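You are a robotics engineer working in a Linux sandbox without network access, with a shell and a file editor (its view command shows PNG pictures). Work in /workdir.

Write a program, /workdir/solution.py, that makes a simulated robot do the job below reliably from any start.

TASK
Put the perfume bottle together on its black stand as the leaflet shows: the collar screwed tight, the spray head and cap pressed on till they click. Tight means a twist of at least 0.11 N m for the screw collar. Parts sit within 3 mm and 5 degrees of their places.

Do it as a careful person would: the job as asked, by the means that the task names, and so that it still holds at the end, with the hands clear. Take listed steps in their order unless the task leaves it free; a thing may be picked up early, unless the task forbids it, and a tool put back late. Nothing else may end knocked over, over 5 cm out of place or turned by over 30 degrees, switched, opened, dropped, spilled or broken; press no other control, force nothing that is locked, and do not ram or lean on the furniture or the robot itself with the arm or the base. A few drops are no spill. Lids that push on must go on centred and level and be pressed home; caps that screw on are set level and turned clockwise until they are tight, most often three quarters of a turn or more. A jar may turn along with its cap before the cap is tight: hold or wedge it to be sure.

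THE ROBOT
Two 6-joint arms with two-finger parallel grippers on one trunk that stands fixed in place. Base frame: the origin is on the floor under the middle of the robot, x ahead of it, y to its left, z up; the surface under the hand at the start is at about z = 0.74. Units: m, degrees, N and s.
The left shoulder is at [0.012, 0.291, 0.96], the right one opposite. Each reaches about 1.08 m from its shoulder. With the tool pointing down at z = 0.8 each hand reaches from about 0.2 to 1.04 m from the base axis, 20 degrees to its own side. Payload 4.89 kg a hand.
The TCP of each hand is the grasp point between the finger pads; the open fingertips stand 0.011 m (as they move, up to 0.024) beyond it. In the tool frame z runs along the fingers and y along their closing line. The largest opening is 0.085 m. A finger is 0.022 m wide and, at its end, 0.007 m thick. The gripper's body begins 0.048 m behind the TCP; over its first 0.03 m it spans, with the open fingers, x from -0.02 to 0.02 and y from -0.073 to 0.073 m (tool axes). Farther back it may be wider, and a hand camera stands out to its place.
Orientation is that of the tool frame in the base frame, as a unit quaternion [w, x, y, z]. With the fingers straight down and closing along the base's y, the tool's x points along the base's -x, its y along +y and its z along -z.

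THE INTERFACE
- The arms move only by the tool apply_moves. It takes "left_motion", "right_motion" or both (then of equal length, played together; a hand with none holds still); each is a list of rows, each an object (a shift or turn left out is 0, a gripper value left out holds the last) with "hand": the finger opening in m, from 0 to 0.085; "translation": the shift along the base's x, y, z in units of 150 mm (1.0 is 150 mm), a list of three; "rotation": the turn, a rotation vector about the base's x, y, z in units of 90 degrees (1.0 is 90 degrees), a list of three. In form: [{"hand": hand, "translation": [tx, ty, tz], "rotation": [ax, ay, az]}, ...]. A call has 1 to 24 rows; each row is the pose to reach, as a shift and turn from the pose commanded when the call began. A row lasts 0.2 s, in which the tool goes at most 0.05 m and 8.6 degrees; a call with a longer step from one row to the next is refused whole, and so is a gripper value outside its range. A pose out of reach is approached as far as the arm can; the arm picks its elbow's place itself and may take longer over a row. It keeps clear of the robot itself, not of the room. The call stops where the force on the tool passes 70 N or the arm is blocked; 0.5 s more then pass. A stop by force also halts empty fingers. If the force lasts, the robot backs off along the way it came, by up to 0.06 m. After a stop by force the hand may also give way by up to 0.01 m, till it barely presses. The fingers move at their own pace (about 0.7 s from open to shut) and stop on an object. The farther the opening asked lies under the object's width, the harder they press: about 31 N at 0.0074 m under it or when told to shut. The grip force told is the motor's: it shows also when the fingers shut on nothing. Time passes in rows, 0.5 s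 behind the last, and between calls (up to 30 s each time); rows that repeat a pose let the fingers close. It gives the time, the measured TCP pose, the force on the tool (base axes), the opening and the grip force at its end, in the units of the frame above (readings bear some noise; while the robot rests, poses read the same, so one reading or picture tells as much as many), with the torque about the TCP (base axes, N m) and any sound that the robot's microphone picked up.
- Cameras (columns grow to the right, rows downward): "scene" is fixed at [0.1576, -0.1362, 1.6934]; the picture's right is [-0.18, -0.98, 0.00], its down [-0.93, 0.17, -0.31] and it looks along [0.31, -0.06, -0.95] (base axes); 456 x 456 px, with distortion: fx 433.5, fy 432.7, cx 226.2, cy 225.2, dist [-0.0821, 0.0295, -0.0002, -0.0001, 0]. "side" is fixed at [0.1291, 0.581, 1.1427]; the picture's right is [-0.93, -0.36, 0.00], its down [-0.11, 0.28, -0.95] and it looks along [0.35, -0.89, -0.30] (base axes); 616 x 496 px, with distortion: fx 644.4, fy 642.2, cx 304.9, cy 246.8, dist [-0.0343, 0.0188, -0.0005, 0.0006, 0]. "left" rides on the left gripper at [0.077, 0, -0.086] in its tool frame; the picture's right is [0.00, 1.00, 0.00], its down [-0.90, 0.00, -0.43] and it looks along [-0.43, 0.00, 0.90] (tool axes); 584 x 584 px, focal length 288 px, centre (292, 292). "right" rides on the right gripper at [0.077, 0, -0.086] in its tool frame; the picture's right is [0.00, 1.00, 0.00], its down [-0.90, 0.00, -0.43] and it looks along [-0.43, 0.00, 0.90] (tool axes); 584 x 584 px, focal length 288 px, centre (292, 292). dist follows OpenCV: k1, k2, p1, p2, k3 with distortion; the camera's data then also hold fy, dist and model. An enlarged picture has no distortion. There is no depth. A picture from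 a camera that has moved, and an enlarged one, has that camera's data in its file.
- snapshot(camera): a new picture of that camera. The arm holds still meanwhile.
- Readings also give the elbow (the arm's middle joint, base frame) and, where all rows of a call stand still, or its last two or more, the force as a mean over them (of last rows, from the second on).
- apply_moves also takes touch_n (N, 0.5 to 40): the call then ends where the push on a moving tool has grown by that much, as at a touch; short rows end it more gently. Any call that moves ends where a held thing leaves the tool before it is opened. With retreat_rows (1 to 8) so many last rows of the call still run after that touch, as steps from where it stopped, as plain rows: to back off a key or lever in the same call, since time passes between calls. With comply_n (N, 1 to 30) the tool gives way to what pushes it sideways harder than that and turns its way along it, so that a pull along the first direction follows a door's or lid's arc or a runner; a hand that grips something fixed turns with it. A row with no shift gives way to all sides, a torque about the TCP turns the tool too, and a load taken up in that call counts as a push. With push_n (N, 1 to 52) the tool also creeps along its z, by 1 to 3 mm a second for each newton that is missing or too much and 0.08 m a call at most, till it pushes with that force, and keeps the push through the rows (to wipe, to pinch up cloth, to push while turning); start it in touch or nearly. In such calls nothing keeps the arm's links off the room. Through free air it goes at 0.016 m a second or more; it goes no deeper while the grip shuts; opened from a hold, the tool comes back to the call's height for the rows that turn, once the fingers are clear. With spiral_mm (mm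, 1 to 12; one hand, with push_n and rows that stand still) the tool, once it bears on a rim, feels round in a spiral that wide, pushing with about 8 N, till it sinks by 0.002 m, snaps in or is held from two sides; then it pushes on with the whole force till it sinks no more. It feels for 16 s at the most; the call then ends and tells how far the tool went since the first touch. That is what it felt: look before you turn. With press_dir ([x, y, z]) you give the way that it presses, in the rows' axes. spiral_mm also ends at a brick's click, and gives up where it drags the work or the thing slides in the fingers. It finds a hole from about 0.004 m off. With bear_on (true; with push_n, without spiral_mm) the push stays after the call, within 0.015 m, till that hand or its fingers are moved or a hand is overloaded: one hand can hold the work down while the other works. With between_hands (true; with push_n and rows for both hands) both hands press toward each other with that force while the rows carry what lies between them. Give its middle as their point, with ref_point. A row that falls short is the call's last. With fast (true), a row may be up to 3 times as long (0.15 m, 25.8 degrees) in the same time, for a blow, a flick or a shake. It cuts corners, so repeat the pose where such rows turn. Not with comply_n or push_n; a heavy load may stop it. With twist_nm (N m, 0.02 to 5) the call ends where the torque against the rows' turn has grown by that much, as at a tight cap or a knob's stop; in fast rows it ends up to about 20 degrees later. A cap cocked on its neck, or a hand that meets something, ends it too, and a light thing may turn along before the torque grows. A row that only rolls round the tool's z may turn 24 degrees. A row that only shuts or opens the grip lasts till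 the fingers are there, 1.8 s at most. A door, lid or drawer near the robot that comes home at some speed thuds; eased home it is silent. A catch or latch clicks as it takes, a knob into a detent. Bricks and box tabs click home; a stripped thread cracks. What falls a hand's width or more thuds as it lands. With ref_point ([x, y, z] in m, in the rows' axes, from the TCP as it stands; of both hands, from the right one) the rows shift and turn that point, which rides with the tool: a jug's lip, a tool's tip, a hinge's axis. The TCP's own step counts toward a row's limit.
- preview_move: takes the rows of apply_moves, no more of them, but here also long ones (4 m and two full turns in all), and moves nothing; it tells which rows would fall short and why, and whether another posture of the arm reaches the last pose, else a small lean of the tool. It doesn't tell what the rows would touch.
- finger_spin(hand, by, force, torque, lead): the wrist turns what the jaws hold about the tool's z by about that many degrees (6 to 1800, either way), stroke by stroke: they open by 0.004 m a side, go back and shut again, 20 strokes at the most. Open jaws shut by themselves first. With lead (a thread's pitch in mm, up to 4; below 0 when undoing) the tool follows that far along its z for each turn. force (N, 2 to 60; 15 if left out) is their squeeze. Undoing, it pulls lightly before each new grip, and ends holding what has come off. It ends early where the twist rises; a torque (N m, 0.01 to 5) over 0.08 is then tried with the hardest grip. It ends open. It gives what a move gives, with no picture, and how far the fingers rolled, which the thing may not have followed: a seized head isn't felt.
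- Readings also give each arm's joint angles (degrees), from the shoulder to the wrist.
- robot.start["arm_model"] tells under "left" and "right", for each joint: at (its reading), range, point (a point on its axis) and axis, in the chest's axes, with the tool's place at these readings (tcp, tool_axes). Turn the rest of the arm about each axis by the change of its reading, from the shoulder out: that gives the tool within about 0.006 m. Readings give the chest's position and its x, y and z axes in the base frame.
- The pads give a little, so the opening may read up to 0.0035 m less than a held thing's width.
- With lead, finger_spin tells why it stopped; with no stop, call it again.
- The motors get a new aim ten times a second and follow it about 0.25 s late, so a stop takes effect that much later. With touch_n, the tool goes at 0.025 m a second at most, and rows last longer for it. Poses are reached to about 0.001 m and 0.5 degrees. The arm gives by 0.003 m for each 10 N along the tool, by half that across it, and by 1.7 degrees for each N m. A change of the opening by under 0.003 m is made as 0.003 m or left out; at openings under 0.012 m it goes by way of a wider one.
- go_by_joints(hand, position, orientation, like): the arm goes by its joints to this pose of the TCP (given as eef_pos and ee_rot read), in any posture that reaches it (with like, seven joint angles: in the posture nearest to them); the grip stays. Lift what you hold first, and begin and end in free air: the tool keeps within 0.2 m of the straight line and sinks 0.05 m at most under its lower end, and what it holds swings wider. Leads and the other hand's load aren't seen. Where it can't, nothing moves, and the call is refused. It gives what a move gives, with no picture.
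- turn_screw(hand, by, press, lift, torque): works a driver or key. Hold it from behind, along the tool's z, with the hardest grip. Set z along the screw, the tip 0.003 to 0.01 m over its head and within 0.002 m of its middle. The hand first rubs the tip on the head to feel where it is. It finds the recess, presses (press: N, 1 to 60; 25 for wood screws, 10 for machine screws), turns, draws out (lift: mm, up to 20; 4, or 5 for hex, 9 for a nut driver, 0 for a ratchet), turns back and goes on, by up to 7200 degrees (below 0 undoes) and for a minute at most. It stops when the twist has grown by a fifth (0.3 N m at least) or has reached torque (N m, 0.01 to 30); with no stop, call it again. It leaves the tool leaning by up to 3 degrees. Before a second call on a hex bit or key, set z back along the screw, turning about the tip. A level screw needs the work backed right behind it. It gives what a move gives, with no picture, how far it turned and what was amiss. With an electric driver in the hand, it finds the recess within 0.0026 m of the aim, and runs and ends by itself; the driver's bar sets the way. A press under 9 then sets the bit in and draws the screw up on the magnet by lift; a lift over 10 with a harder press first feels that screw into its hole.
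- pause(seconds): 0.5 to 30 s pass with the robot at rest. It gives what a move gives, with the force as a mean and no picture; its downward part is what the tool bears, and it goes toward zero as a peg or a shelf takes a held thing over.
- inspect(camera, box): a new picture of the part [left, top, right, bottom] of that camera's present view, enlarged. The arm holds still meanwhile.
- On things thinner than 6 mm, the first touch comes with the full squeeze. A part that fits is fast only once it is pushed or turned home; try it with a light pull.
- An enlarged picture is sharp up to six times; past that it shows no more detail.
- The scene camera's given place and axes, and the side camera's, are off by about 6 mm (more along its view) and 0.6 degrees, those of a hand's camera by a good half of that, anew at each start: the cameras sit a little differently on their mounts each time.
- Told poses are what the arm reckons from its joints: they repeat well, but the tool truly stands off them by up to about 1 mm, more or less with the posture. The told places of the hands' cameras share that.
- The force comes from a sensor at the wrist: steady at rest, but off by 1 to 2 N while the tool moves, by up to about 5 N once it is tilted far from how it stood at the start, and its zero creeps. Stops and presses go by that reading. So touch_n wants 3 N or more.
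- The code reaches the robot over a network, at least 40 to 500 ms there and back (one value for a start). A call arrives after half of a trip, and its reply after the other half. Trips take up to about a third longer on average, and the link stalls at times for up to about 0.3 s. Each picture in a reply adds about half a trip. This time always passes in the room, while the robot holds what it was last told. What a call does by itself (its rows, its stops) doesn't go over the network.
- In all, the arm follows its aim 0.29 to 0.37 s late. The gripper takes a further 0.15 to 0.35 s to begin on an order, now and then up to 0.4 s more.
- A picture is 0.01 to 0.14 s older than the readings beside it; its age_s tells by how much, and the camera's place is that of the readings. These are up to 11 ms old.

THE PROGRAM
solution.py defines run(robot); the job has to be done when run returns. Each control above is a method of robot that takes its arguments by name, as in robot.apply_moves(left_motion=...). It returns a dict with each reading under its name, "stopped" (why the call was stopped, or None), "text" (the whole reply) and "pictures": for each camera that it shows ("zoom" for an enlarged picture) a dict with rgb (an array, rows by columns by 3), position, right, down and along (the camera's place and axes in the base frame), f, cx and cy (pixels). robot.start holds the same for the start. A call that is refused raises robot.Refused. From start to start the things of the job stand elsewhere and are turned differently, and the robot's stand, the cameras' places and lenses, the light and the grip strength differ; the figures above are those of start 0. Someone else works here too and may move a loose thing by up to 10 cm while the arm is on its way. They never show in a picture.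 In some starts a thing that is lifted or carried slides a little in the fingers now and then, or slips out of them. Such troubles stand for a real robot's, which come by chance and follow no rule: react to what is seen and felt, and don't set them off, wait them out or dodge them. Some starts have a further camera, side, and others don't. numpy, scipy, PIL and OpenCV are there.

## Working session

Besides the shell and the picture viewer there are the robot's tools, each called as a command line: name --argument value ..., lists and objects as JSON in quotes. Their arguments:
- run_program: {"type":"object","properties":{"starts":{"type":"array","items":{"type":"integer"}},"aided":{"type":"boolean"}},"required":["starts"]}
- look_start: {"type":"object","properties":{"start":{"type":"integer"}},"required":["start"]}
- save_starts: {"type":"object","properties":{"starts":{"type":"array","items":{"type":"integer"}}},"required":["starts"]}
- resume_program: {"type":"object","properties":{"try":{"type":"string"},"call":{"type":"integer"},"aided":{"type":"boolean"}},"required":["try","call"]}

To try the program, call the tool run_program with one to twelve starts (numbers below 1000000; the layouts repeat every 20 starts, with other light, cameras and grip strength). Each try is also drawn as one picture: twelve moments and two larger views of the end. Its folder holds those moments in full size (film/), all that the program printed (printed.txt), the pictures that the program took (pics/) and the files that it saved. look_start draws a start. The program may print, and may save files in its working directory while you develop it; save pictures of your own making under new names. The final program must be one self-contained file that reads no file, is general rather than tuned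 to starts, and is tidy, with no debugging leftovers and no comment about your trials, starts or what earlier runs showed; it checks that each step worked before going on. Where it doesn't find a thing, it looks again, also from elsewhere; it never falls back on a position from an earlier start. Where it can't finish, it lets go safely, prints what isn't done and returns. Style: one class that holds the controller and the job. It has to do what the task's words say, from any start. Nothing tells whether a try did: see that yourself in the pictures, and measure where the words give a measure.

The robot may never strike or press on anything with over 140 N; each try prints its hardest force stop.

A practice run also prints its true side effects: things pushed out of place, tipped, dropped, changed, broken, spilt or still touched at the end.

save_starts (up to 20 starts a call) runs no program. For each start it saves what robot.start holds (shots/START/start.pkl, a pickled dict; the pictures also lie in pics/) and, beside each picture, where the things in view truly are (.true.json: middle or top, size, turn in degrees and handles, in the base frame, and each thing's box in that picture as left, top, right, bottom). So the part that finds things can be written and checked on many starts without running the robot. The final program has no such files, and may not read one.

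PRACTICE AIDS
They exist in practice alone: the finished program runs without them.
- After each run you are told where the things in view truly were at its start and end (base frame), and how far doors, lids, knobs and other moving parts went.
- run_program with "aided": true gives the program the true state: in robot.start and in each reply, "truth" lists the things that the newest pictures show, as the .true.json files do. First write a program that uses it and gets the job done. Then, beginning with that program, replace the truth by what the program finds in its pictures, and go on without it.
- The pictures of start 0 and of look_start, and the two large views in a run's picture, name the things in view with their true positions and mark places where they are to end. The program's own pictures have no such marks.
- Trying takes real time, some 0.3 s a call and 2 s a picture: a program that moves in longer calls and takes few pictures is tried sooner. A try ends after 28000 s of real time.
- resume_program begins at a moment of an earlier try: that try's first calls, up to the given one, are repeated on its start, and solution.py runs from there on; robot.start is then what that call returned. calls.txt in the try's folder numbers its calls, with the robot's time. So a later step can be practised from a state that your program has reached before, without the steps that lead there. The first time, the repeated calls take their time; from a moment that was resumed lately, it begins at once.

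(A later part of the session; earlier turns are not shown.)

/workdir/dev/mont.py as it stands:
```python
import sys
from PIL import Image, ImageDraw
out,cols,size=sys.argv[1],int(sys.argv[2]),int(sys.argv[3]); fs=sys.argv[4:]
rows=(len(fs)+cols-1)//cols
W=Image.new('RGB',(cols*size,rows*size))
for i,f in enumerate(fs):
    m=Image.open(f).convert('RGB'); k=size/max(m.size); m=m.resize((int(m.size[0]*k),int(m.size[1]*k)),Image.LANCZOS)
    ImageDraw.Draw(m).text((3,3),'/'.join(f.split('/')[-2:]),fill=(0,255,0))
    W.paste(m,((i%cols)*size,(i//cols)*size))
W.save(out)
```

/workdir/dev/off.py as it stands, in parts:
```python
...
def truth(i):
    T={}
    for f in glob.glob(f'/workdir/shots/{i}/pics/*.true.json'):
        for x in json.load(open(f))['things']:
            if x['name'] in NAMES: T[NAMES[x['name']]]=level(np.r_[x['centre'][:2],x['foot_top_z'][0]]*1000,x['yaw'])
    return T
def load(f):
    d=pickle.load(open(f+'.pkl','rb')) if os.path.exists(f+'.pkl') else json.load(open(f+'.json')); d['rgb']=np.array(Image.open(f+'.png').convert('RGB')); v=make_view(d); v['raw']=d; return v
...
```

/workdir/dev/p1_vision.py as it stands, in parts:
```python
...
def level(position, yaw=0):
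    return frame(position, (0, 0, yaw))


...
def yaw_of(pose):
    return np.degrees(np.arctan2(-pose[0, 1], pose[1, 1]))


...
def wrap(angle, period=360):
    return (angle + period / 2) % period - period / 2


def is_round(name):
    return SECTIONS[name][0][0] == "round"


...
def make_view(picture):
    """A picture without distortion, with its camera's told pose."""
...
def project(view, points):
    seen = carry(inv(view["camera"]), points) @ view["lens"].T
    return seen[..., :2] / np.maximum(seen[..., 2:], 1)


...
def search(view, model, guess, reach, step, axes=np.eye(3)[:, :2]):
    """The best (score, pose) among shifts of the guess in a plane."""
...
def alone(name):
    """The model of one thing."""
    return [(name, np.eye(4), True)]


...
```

View /tmp/a.png

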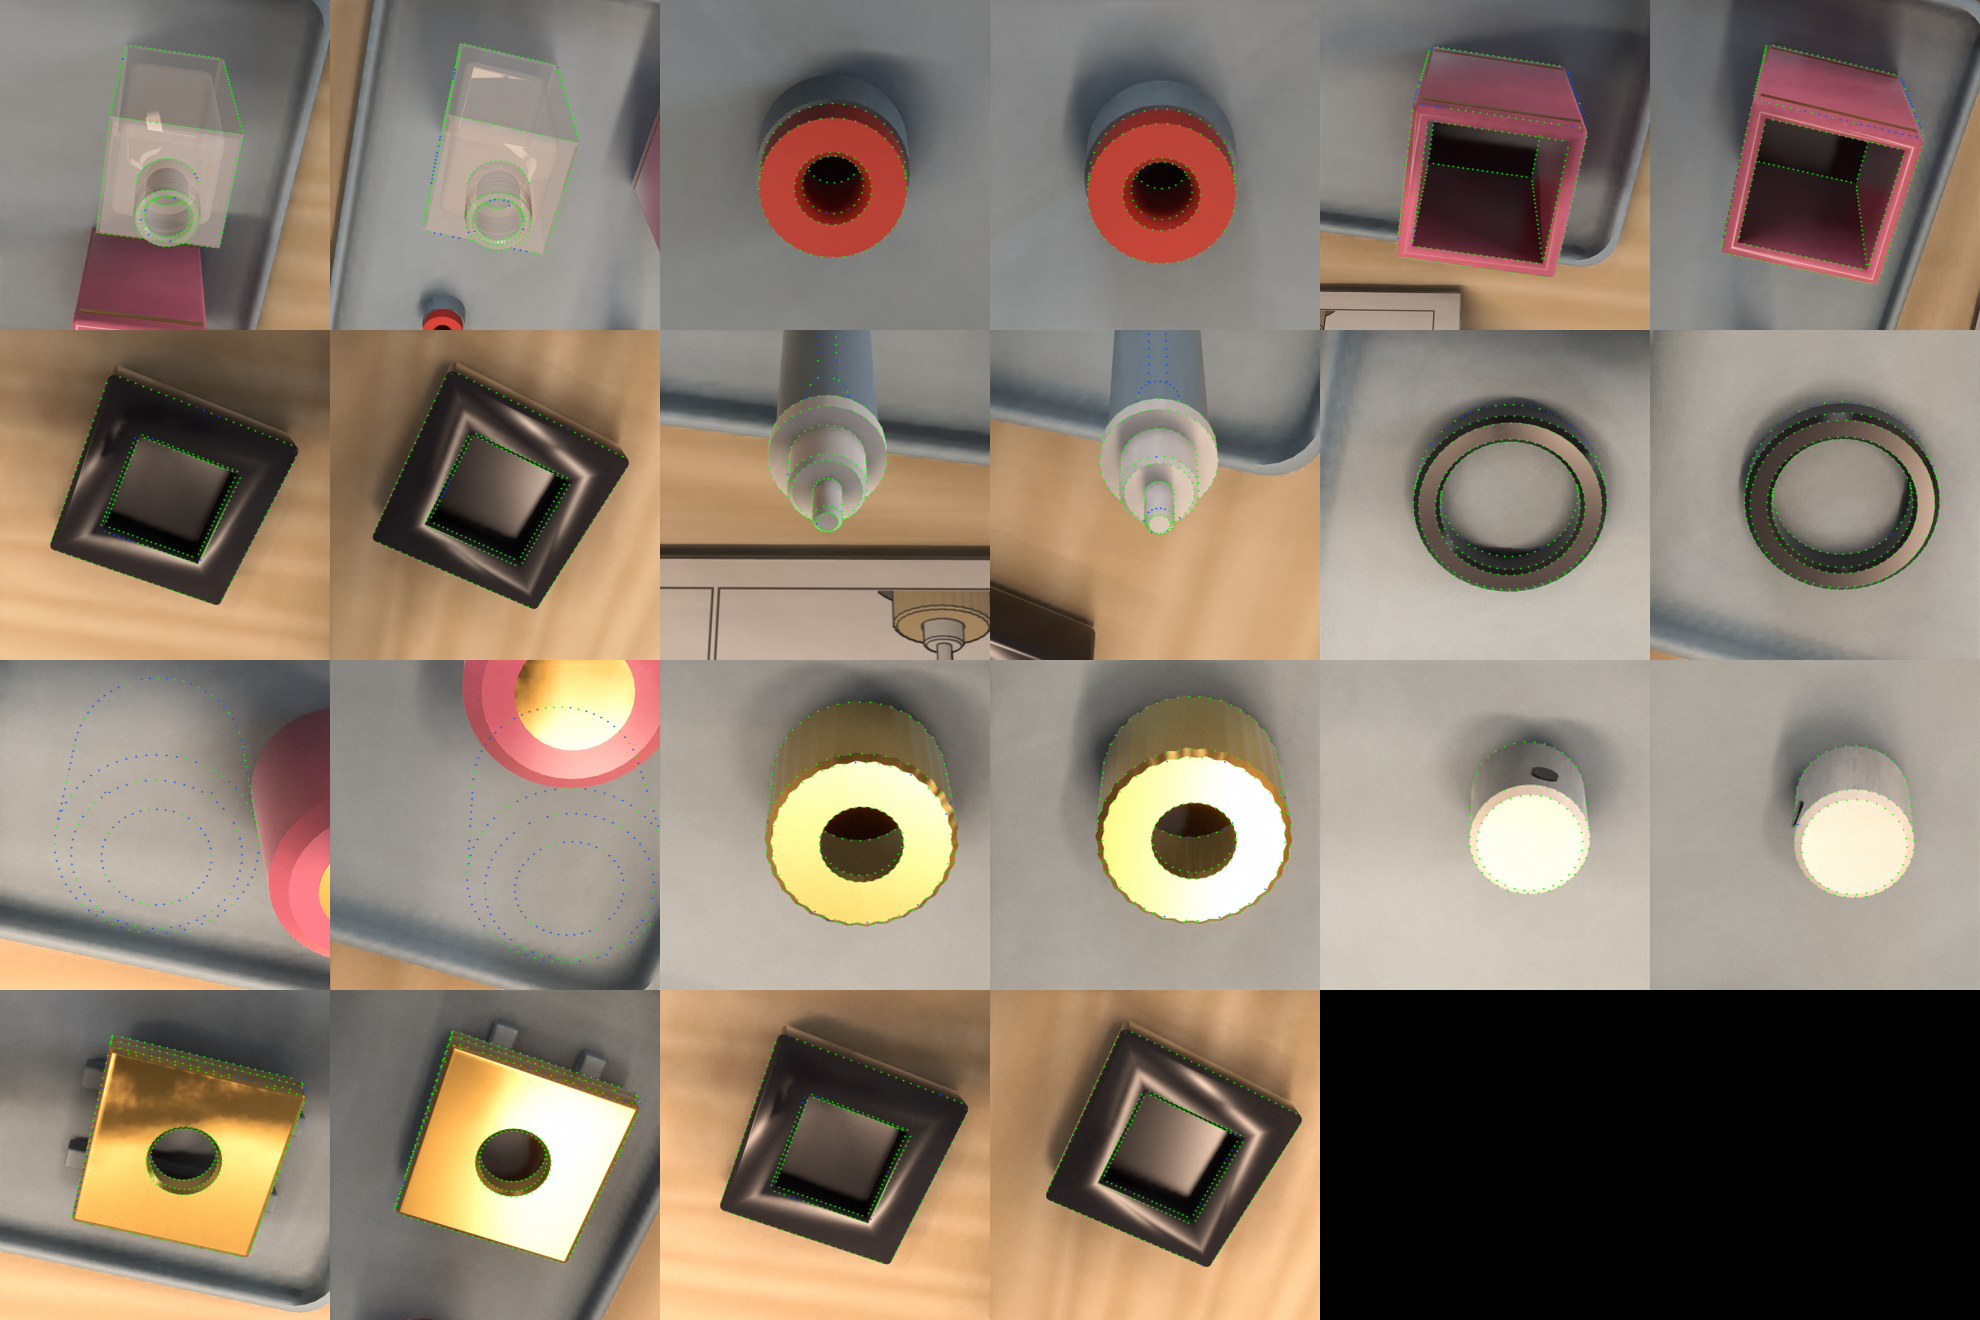

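```bash
cd /workdir/dev; cat > t3.py <<'E'
from off import *
for i in range(20):
    s=pickle.load(open(f'../shots/{i}/start.pkl','rb')); T=truth(i); v=make_view(s['pictures']['scene'])
    out=[]
    t=time.time()
    for n,c,key in (('tray',(550,300,740),'tray_l'),('tray',(550,-380,740),'tray_r'),('stand',(550,0,740),'stand')):
        sc,P=max((search(v,alone(n),level(c,y),330,2) for y in (np.arange(-180,0,3) if n=='tray' else np.arange(-135,-45,5))),key=lambda x:x[0])
        out+=[key,round(sc,2),np.round(P[:2,3]-T[key][:2,3]),round(wrap(yaw_of(P)-yaw_of(T[key]),90))]
    print(i,*out,round(time.time()-t,1))
E
python t3.py
cat > t4.py <<'E'
from off import *
ims=[]
for i in range(20):
    s=pickle.load(open(f'../shots/{i}/start.pkl','rb')); T=truth(i)
    out=[]
    t=time.time()
    for h,tr,names in (('left','tray_l',['flask','sleeve','seal','pump']),('right','tray_r',['plate','collar','head','band','cap'])):
        v=make_view(s['pictures'][h])
        for n in names:
            u=project(v,T[n][:3,3])
            if not(20<u[0]<564 and 20<u[1]<330): continue
            c=np.r_[T[tr][:2,3],T[n][2,3]]
            sc,P=max((search(v,alone(n),level(c,y),200 if n=='band' else 120,1) for y in ([0] if is_round(n) else np.arange(-135,-45,6))),key=lambda x:x[0])
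            e=norm(P[:2,3]-T[n][:2,3])
            out+=[f'{n} {sc:.2f} {e:.0f}'+('!!!' if e>10 else '')]
    print(i,' | '.join(out),round(time.time()-t,1))
E
python t4.py
```

```text
0 tray_l 0.56 [-14.   5.] -1 tray_r 0.61 [-15.  12.] -1 stand 0.56 [-11.   8.] 1 5.3
1 tray_l 0.5 [-14.  -4.] 1 tray_r 0.58 [-6. -1.] 0 stand 0.56 [-8. -3.] 2 5.4
2 tray_l 0.48 [5. 9.] 1 tray_r 0.57 [10.  9.] -2 stand 0.53 [11.  9.] -1 5.2
3 tray_l 0.49 [6. 9.] 1 tray_r 0.58 [5. 5.] -1 stand 0.49 [7. 6.] 1 5.4
4 tray_l 0.55 [-12.  10.] 1 tray_r 0.55 [-12.   7.] 2 stand 0.52 [-11.   9.] 2 5.3
5 tray_l 0.58 [ 3. -7.] 1 tray_r 0.51 [ 0. -5.] 0 stand 0.53 [  9. 257.] 22 5.6
6 tray_l 0.62 [-4. -8.] -1 tray_r 0.6 [-3. -5.] -1 stand 0.58 [-32. 252.] -14 5.4
7 tray_l 0.55 [-6.  1.] -1 tray_r 0.56 [-3. -2.] 1 stand 0.56 [-4.  1.] -1 5.2
8 tray_l 0.52 [-6. -5.] -1 tray_r 0.58 [-7. -4.] 0 stand 0.51 [-15. 315.] -32 5.3
9 tray_l 0.57 [-4.  3.] -1 tray_r 0.57 [-8.  0.] 1 stand 0.58 [ 32. 218.] -25 5.2
10 tray_l 0.5 [ 0. -9.] -1 tray_r 0.53 [  1. -12.] -1 stand 0.56 [  2. -11.] 0 5.4
11 tray_l 0.49 [-4.  3.] 1 tray_r 0.56 [0. 3.] -1 stand 0.55 [3. 4.] -1 4.9
12 tray_l 0.55 [-9.  8.] 0 tray_r 0.57 [-11.   7.] 1 stand 0.57 [-10.   5.] 0 6.2
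13 tray_l 0.62 [21. -1.] 2 tray_r 0.58 [24. -2.] 0 stand 0.52 [20. -3.] 1 5.0
14 tray_l 0.52 [16. -6.] -1 tray_r 0.54 [11. -7.] 0 stand 0.56 [14. -5.] -1 5.1
15 tray_l 0.54 [ 1. 12.] 0 tray_r 0.57 [-3. 11.] -2 stand 0.56 [ 1. 12.] -1 5.2
16 tray_l 0.5 [-7. -2.] -1 tray_r 0.57 [-12.  -7.] 0 stand 0.54 [-8. -1.] -2 5.0
17 tray_l 0.54 [-9. -9.] 1 tray_r 0.57 [-10. -12.] 1 stand 0.52 [-7. -7.] -3 5.1
18 tray_l 0.42 [17.  8.] 1 tray_r 0.52 [14. -6.] 2 stand 0.55 [19.  3.] 0 4.9
19 tray_l 0.58 [8. 0.] 0 tray_r 0.61 [ 7. -6.] 0 stand 0.58 [ 5. -2.] 1 5.2
0 flask 0.38 2 | sleeve 0.43 2 | seal 0.66 2 | pump 0.37 1 | plate 0.67 5 | collar 0.72 5 | head 0.65 5 | band 0.62 5 | cap 0.61 5 2.0
1 flask 0.40 3 | sleeve 0.52 3 | seal 0.63 2 | pump 0.33 2 | plate 0.54 5 | collar 0.66 4 | head 0.66 4 | band 0.55 1 | cap 0.66 4 1.9
2 flask 0.41 6 | sleeve 0.42 5 | seal 0.60 3 | pump 0.35 95!!! | plate 0.55 1 | collar 0.64 1 | head 0.64 1 | band 0.62 0 | cap 0.62 1 1.9
3 flask 0.42 4 | sleeve 0.49 4 | seal 0.68 4 | pump 0.35 59!!! | plate 0.54 0 | collar 0.66 1 | head 0.66 2 | band 0.64 3 | cap 0.64 2 2.0
4 flask 0.25 85!!! | sleeve 0.49 10 | seal 0.58 13!!! | pump 0.35 11!!! | plate 0.67 2 | collar 0.64 2 | head 0.62 1 | band 0.65 1 | cap 0.63 1 2.0
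5 flask 0.32 4 | sleeve 0.47 4 | seal 0.54 4 | pump 0.28 3 | plate 0.58 6 | collar 0.64 6 | head 0.61 5 | band 0.55 5 | cap 0.59 6 2.0
6 flask 0.41 4 | sleeve 0.43 3 | seal 0.63 4 | pump 0.29 3 | plate 0.58 8 | collar 0.58 9 | head 0.60 8 | band 0.59 6 | cap 0.62 7 2.0
7 flask 0.33 3 | sleeve 0.44 4 | seal 0.69 4 | pump 0.36 73!!! | plate 0.51 4 | collar 0.57 5 | head 0.54 6 | band 0.59 4 | cap 0.59 5 2.0
8 flask 0.35 5 | sleeve 0.51 6 | seal 0.63 9 | pump 0.29 92!!! | plate 0.54 6 | collar 0.62 8 | head 0.65 6 | band 0.63 6 | cap 0.62 4 2.0
9 flask 0.41 4 | sleeve 0.54 5 | seal 0.65 6 | pump 0.34 87!!! | plate 0.57 5 | cap 0.55 5 1.9
10 flask 0.39 4 | sleeve 0.50 4 | seal 0.65 3 | pump 0.36 90!!! | plate 0.51 2 | collar 0.63 1 | head 0.60 1 | band 0.50 1 | cap 0.60 2 2.0
11 flask 0.29 82!!! | sleeve 0.55 4 | seal 0.58 6 | pump 0.33 5 | plate 0.76 1 | collar 0.71 1 | head 0.74 1 | band 0.57 1 | cap 0.61 1 2.0
12 sleeve 0.56 5 | pump 0.31 5 | plate 0.54 3 | cap 0.49 3 1.2
13 flask 0.37 5 | sleeve 0.54 5 | seal 0.59 6 | pump 0.26 6 | plate 0.60 4 | collar 0.69 5 | head 0.65 5 | band 0.58 5 | cap 0.59 5 2.0
14 flask 0.43 1 | seal 0.62 3 | pump 0.19 119!!! | plate 0.62 4 | collar 0.66 4 | head 0.61 4 | band 0.64 3 | cap 0.56 4 1.4
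15 flask 0.42 3 | sleeve 0.50 4 | seal 0.57 4 | pump 0.37 3 | plate 0.58 2 | collar 0.60 1 | head 0.60 1 | band 0.50 0 | cap 0.57 0 2.0
16 flask 0.41 1 | sleeve 0.45 0 | seal 0.59 2 | pump 0.30 1 | plate 0.60 2 | collar 0.68 3 | head 0.65 3 | band 0.61 2 | cap 0.62 1 1.9
17 flask 0.40 1 | sleeve 0.50 2 | seal 0.58 1 | pump 0.28 1 | plate 0.60 4 | collar 0.57 5 | head 0.59 5 | band 0.65 4 | cap 0.59 4 2.0
18 flask 0.29 4 | sleeve 0.50 3 | seal 0.60 4 | pump 0.32 4 | plate 0.49 6 | cap 0.62 6 1.7
19 flask 0.46 2 | sleeve 0.47 3 | seal 0.60 2 | pump 0.25 2 | plate 0.56 1 | collar 0.61 3 | head 0.63 2 | band 0.50 2 | cap 0.61 3 1.8
```

```bash
cd /workdir/dev; cat ../runs/005_start0/printed.txt | cut -c1-330 | head -60; python mont.py /tmp/b.png 6 330 ../runs/005_start0/*_grip.png ../runs/005_start0/*_hand.png
```

```text
flask at t 3.9 [0.4845, 0.1068, 0.818] [ 0.34 -0.34 -7.68] F [0.2, -0.1, 0.0] M [0.01, 0.04, 0.01] o 0.0503 0.3 None ["left joints allow a turn about the tool's z of: [190.0, -160.0]"]
flask gripped t 6.5 [0.4844, 0.1067, 0.8182] [ 0.34 -0.46 -7.68] F [0.2, 0.1, 0.0] M [-0.02, 0.05, 0.01] o 0.0344 30.0 None ["left joints allow a turn about the tool's z of: [190.0, -160.0]"]
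flask lifted t 7.9 [0.4845, 0.1067, 0.8378] [-0.11  0.23 -7.68] F [-0.2, 0.1, -1.4] M [-0.03, -0.02, -0.02] o 0.0344 30.4 None ["left joints allow a turn about the tool's z of: [180.0, -160.0]"]
flask tilted t 14.8 [0.3605, 0.1192, 1.0302] [ 39.7   56.22 -62.24] F [2.4, 0.6, -3.1] M [0.24, 0.29, 0.31] o 0.0344 30.2 None ["left joints allow a turn about the tool's z of: [160.0, -180.0]"]
flask back t 22.9 [0.4844, 0.1065, 0.819] [ 0.    0.11 -8.15] F [0.5, -0.3, -0.9] M [0.04, 0.09, 0.0] o 0.0344 30.5 None ["left joints allow a turn about the tool's z of: [180.0, -160.0]"]
sleeve at t 29.9 [0.5602, 0.0957, 0.8066] [ 0.    0.11 -8.15] F [0.1, 0.0, 0.5] M [-0.09, 0.04, 0.0] o 0.0597 0.5 None ["left joints allow a turn about the tool's z of: [180.0, -160.0]"]
sleeve gripped t 32.4 [0.5601, 0.0955, 0.807] [ 0.11  0.11 -8.15] F [0.0, -0.4, 2.4] M [0.05, 0.05, 0.0] o 0.0445 30.6 None ["left joints allow a turn about the tool's z of: [180.0, -160.0]"]
sleeve lifted t 33.9 [0.5608, 0.0958, 0.8263] [-0.34  0.11 -7.8 ] F [0.3, 0.2, -0.5] M [-0.03, 0.05, -0.02] o 0.0445 30.5 None ["left joints allow a turn about the tool's z of: [180.0, -160.0]"]
sleeve tilted t 40.9 [0.3603, 0.1196, 1.0301] [ 39.72  56.11 -62.26] F [2.9, 0.8, -1.9] M [0.14, 0.3, 0.39] o 0.0445 30.8 None ["left joints allow a turn about the tool's z of: [160.0, -180.0]"]
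sleeve back t 49.2 [0.5604, 0.0958, 0.8078] [ 0.    0.11 -7.8 ] F [0.2, 0.2, 0.0] M [-0.03, 0.02, 0.0] o 0.0445 30.0 None ["left joints allow a turn about the tool's z of: [180.0, -160.0]"]
seal at t 56.4 [0.4709, 0.013, 0.7785] [ 0.11  0.   -8.38] F [0.6, 0.2, -0.1] M [-0.03, 0.1, 0.01] o 0.0319 0.1 None ["left joints allow a turn about the tool's z of: [190.0, -150.0]"]
seal gripped t 58.2 [0.4709, 0.0129, 0.7786] [ 0.11  0.   -8.38] F [0.3, 0.3, 0.0] M [-0.05, 0.05, 0.0] o 0.016 20.3 None ["left joints allow a turn about the tool's z of: [190.0, -150.0]"]
seal lifted t 59.9 [0.4707, 0.013, 0.7989] [ 0.11  0.   -7.8 ] F [0.2, 0.5, -0.2] M [-0.07, 0.04, -0.02] o 0.016 20.5 None ["left joints allow a turn about the tool's z of: [190.0, -150.0]"]
seal tilted t 67.0 [0.36, 0.1196, 1.0311] [ 39.61  56.4  -62.29] F [2.6, 0.9, -2.0] M [0.24, 0.31, 0.35] o 0.016 20.7 None ["left joints allow a turn about the tool's z of: [160.0, -180.0]"]
seal back t 75.3 [0.4701, 0.0131, 0.7798] [ 0.11  0.   -7.91] F [0.9, 0.0, 0.4] M [-0.02, 0.12, 0.01] o 0.016 20.8 None ["left joints allow a turn about the tool's z of: [190.0, -150.0]"]
tube at t 82.6 [0.5484, 0.0026, 0.8615] [ 0.   -0.11 -7.91] F [0.1, 0.5, 0.1] M [-0.07, 0.03, 0.0] o 0.026 0.0 None ["left joints allow a turn about the tool's z of: [190.0, -150.0]"]
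tube gripped t 84.5 [0.5483, 0.0026, 0.8614] [ 0.   -0.11 -7.91] F [-0.2, 0.4, 0.4] M [-0.06, -0.01, 0.0] o 0.0101 20.6 None ["left joints allow a turn about the tool's z of: [190.0, -150.0]"]
tube lifted t 87.7 [0.5479, 0.0024, 0.9708] [ 0.    0.34 -7.91] F [0.1, 0.3, -0.5] M [-0.04, 0.03, -0.01] o 0.0101 21.0 None ["left joints allow a turn about the tool's z of: [190.0, -150.0]"]
tube tilted t 94.4 [0.3604, 0.1198, 1.0299] [ 39.6   56.52 -61.9 ] F [2.4, 1.1, -1.5] M [0.16, 0.28, 0.33] o 0.0101 20.9 None ["left joints allow a turn about the tool's z of: [160.0, -180.0]"]
tube back t 105.8 [0.5478, 0.0029, 0.8618] [ 0.11 -0.34 -8.15] F [0.2, 0.0, 0.2] M [-0.01, 0.04, 0.0] o 0.0101 21.4 None ["left joints allow a turn about the tool's z of: [190.0, -150.0]"]
plate at t 115.5 [0.5092, -0.3312, 0.7734] [ -0.23  -0.11 -14.01] F [-0.3, -0.2, 0.3] M [0.01, -0.05, 0.0] o 0.0659 0.0 None ["right joints allow a turn about the tool's z of: [160.0, -180.0]"]
plate gripped t 117.8 [0.5092, -0.3312, 0.7735] [ -0.23  -0.11 -14.01] F [-0.3, -0.4, 0.4] M [0.05, -0.07, 0.01] o 0.0496 30.5 None ["right joints allow a turn about the tool's z of: [160.0, -180.0]"]
plate lifted t 119.3 [0.5092, -0.3309, 0.7929] [ -0.23  -0.11 -14.01] F [-0.2, -0.1, -0.8] M [0.02, -0.04, -0.01] o 0.0496 29.8 None ["right joints allow a turn about the tool's z of: [160.0, -180.0]"]
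plate tilted t 127.1 [0.361, 0.0994, 1.0307] [ 39.61  56.66 -62.04] F [2.5, -0.1, -1.9] M [0.18, 0.21, 0.23] o 0.0496 29.9 None ["right joints allow a turn about the tool's z of: [70.0, -270.0]"]
plate back t 136.2 [0.509, -0.3313, 0.7734] [  0.    -0.23 -13.89] F [-0.7, -0.5, 0.5] M [0.05, -0.08, 0.0] o 0.0496 29.9 None ["right joints allow a turn about the tool's z of: [160.0, -180.0]"]
collar at t 143.3 [0.4318, -0.299, 0.7739] [  0.11   0.23 -13.89] F [0.0, -0.1, 0.4] M [0.02, 0.0, 0.01] o 0.0409 0.0 None ["right joints allow a turn about the tool's z of: [160.0, -180.0]"]
collar gripped t 145.6 [0.4318, -0.2989, 0.7739] [  0.11   0.23 -13.89] F [-0.1, -0.3, 0.4] M [0.04, -0.02, 0.01] o 0.0249 29.7 None ["right joints allow a turn about the tool's z of: [160.0, -180.0]"]
collar lifted t 147.1 [0.4315, -0.2987, 0.7935] [  0.    -0.34 -13.89] F [-0.1, 0.4, 0.3] M [-0.06, -0.01, 0.0] o 0.0249 30.2 None ["right joints allow a turn about the tool's z of: [160.0, -180.0]"]
collar tilted t 154.9 [0.3599, 0.0995, 1.0303] [ 39.71  56.61 -61.87] F [2.7, 0.5, -1.8] M [0.19, 0.25, 0.32] o 0.0249 30.3 None ["right joints allow a turn about the tool's z of: [70.0, -270.0]"]
collar back t 163.8 [0.4315, -0.2988, 0.7746] [ -0.23   0.11 -14.25] F [-0.2, 0.2, 0.5] M [-0.05, -0.03, 0.02] o 0.0249 30.3 None ["right joints allow a turn about the tool's z of: [160.0, -180.0]"]
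head at t 171.2 [0.4194, -0.3519, 0.7709] [ -0.11   0.23 -14.14] F [-0.2, 0.2, 0.3] M [-0.03, -0.04, 0.01] o 0.0293 0.2 None ["right joints allow a turn about the tool's z of: [170.0, -170.0]"]
head gripped t 172.9 [0.4193, -0.3519, 0.7709] [ -0.11   0.23 -14.14] F [0.1, -0.1, 0.7] M [0.01, 0.01, 0.01] o 0.0127 24.0 None ["right joints allow a turn about the tool's z of: [170.0, -170.0]"]
head lifted t 174.8 [0.4192, -0.3522, 0.7911] [ -0.11  -0.11 -13.67] F [-0.1, -0.2, -0.1] M [0.02, -0.02, 0.0] o 0.0127 23.5 None ["right joints allow a turn about the tool's z of: [170.0, -170.0]"]
head tilted t 182.8 [0.36, 0.0996, 1.0308] [ 39.32  56.61 -62.12] F [2.6, 0.5, -1.2] M [0.16, 0.22, 0.3] o 0.0127 23.6 None ["right joints allow a turn about the tool's z of: [70.0, -270.0]"]
head back t 192.1 [0.4189, -0.352, 0.7741] [  0.11   0.   -13.89] F [-0.7, -1.5, 6.0] M [-0.02, -0.01, 0.02] o 0.0127 24.2 None ["right joints allow a turn about the tool's z of: [170.0, -170.0]"]
cap at t 199.5 [0.4884, -0.414, 0.7832] [  0.    -0.11 -13.89] F [0.1, -0.2, 0.5] M [0.01, 0.01, 0.02] o 0.05 0.1 None ["right joints allow a turn about the tool's z of: [170.0, -170.0]"]
cap gripped t 201.8 [0.4884, -0.414, 0.7834] [  0.    -0.11 -13.89] F [-0.4, -0.4, 0.6] M [0.05, -0.06, 0.02] o 0.034 30.3 None ["right joints allow a turn about the tool's z of: [170.0, -170.0]"]
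cap lifted t 203.4 [0.4882, -0.4139, 0.8022] [ -0.11   0.23 -13.89] F [-0.1, 0.1, -0.1] M [-0.02, -0.03, 0.01] o 0.034 30.6 None ["right joints allow a turn about the tool's z of: [170.0, -170.0]"]
cap tilted t 211.6 [0.3608, 0.0995, 1.0307] [ 39.72  56.5  -61.89] F [2.6, 0.1, -1.6] M [0.16, 0.22, 0.29] o 0.034 30.3 None ["right joints allow a turn about the tool's z of: [70.0, -270.0]"]
cap back t 221.1 [0.4883, -0.4143, 0.7845] [  0.23  -0.11 -14.14] F [-0.4, -0.5, 0.0] M [0.05, -0.06, 0.01] o 0.034 30.0 None ["right joints allow a turn about the tool's z of: [170.0, -170.0]"]
band at t 228.2 [0.408, -0.4012, 0.7683] [ -0.23  -0.11 -14.25] F [-0.5, 0.0, 1.6] M [-0.01, -0.09, 0.02] o 0.0528 0.3 None ["right joints allow a turn about the tool's z of: [180.0, -170.0]"]
band gripped t 230.7 [0.4083, -0.4012, 0.7693] [ -0.11  -0.11 -13.55] F [-1.5, -2.4, 3.8] M [-0.1, -0.07, 0.0] o 0.0359 30.2 None ["right joints allow a turn about the tool's z of: [180.0, -170.0]"]
band lifted t 232.2 [0.4081, -0.4011, 0.7871] [ -0.11  -0.11 -14.14] F [0.0, -0.3, -0.3] M [0.02, -0.01, 0.0] o 0.0359 30.1 None ["right joints allow a turn about the tool's z of: [180.0, -170.0]"]
band tilted t 240.5 [0.3605, 0.0993, 1.0307] [ 39.85  56.25 -62.02] F [2.6, 0.4, -1.6] M [0.18, 0.22, 0.28] o 0.0359 29.8 None ["right joints allow a turn about the tool's z of: [70.0, -270.0]"]
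band back t 250.0 [0.4079, -0.4013, 0.7695] [  0.     0.11 -14.25] F [-0.4, -0.1, 0.3] M [0.01, -0.07, 0.02] o 0.0359 30.1 None ["right joints allow a turn about the tool's z of: [180.0, -170.0]"]
```

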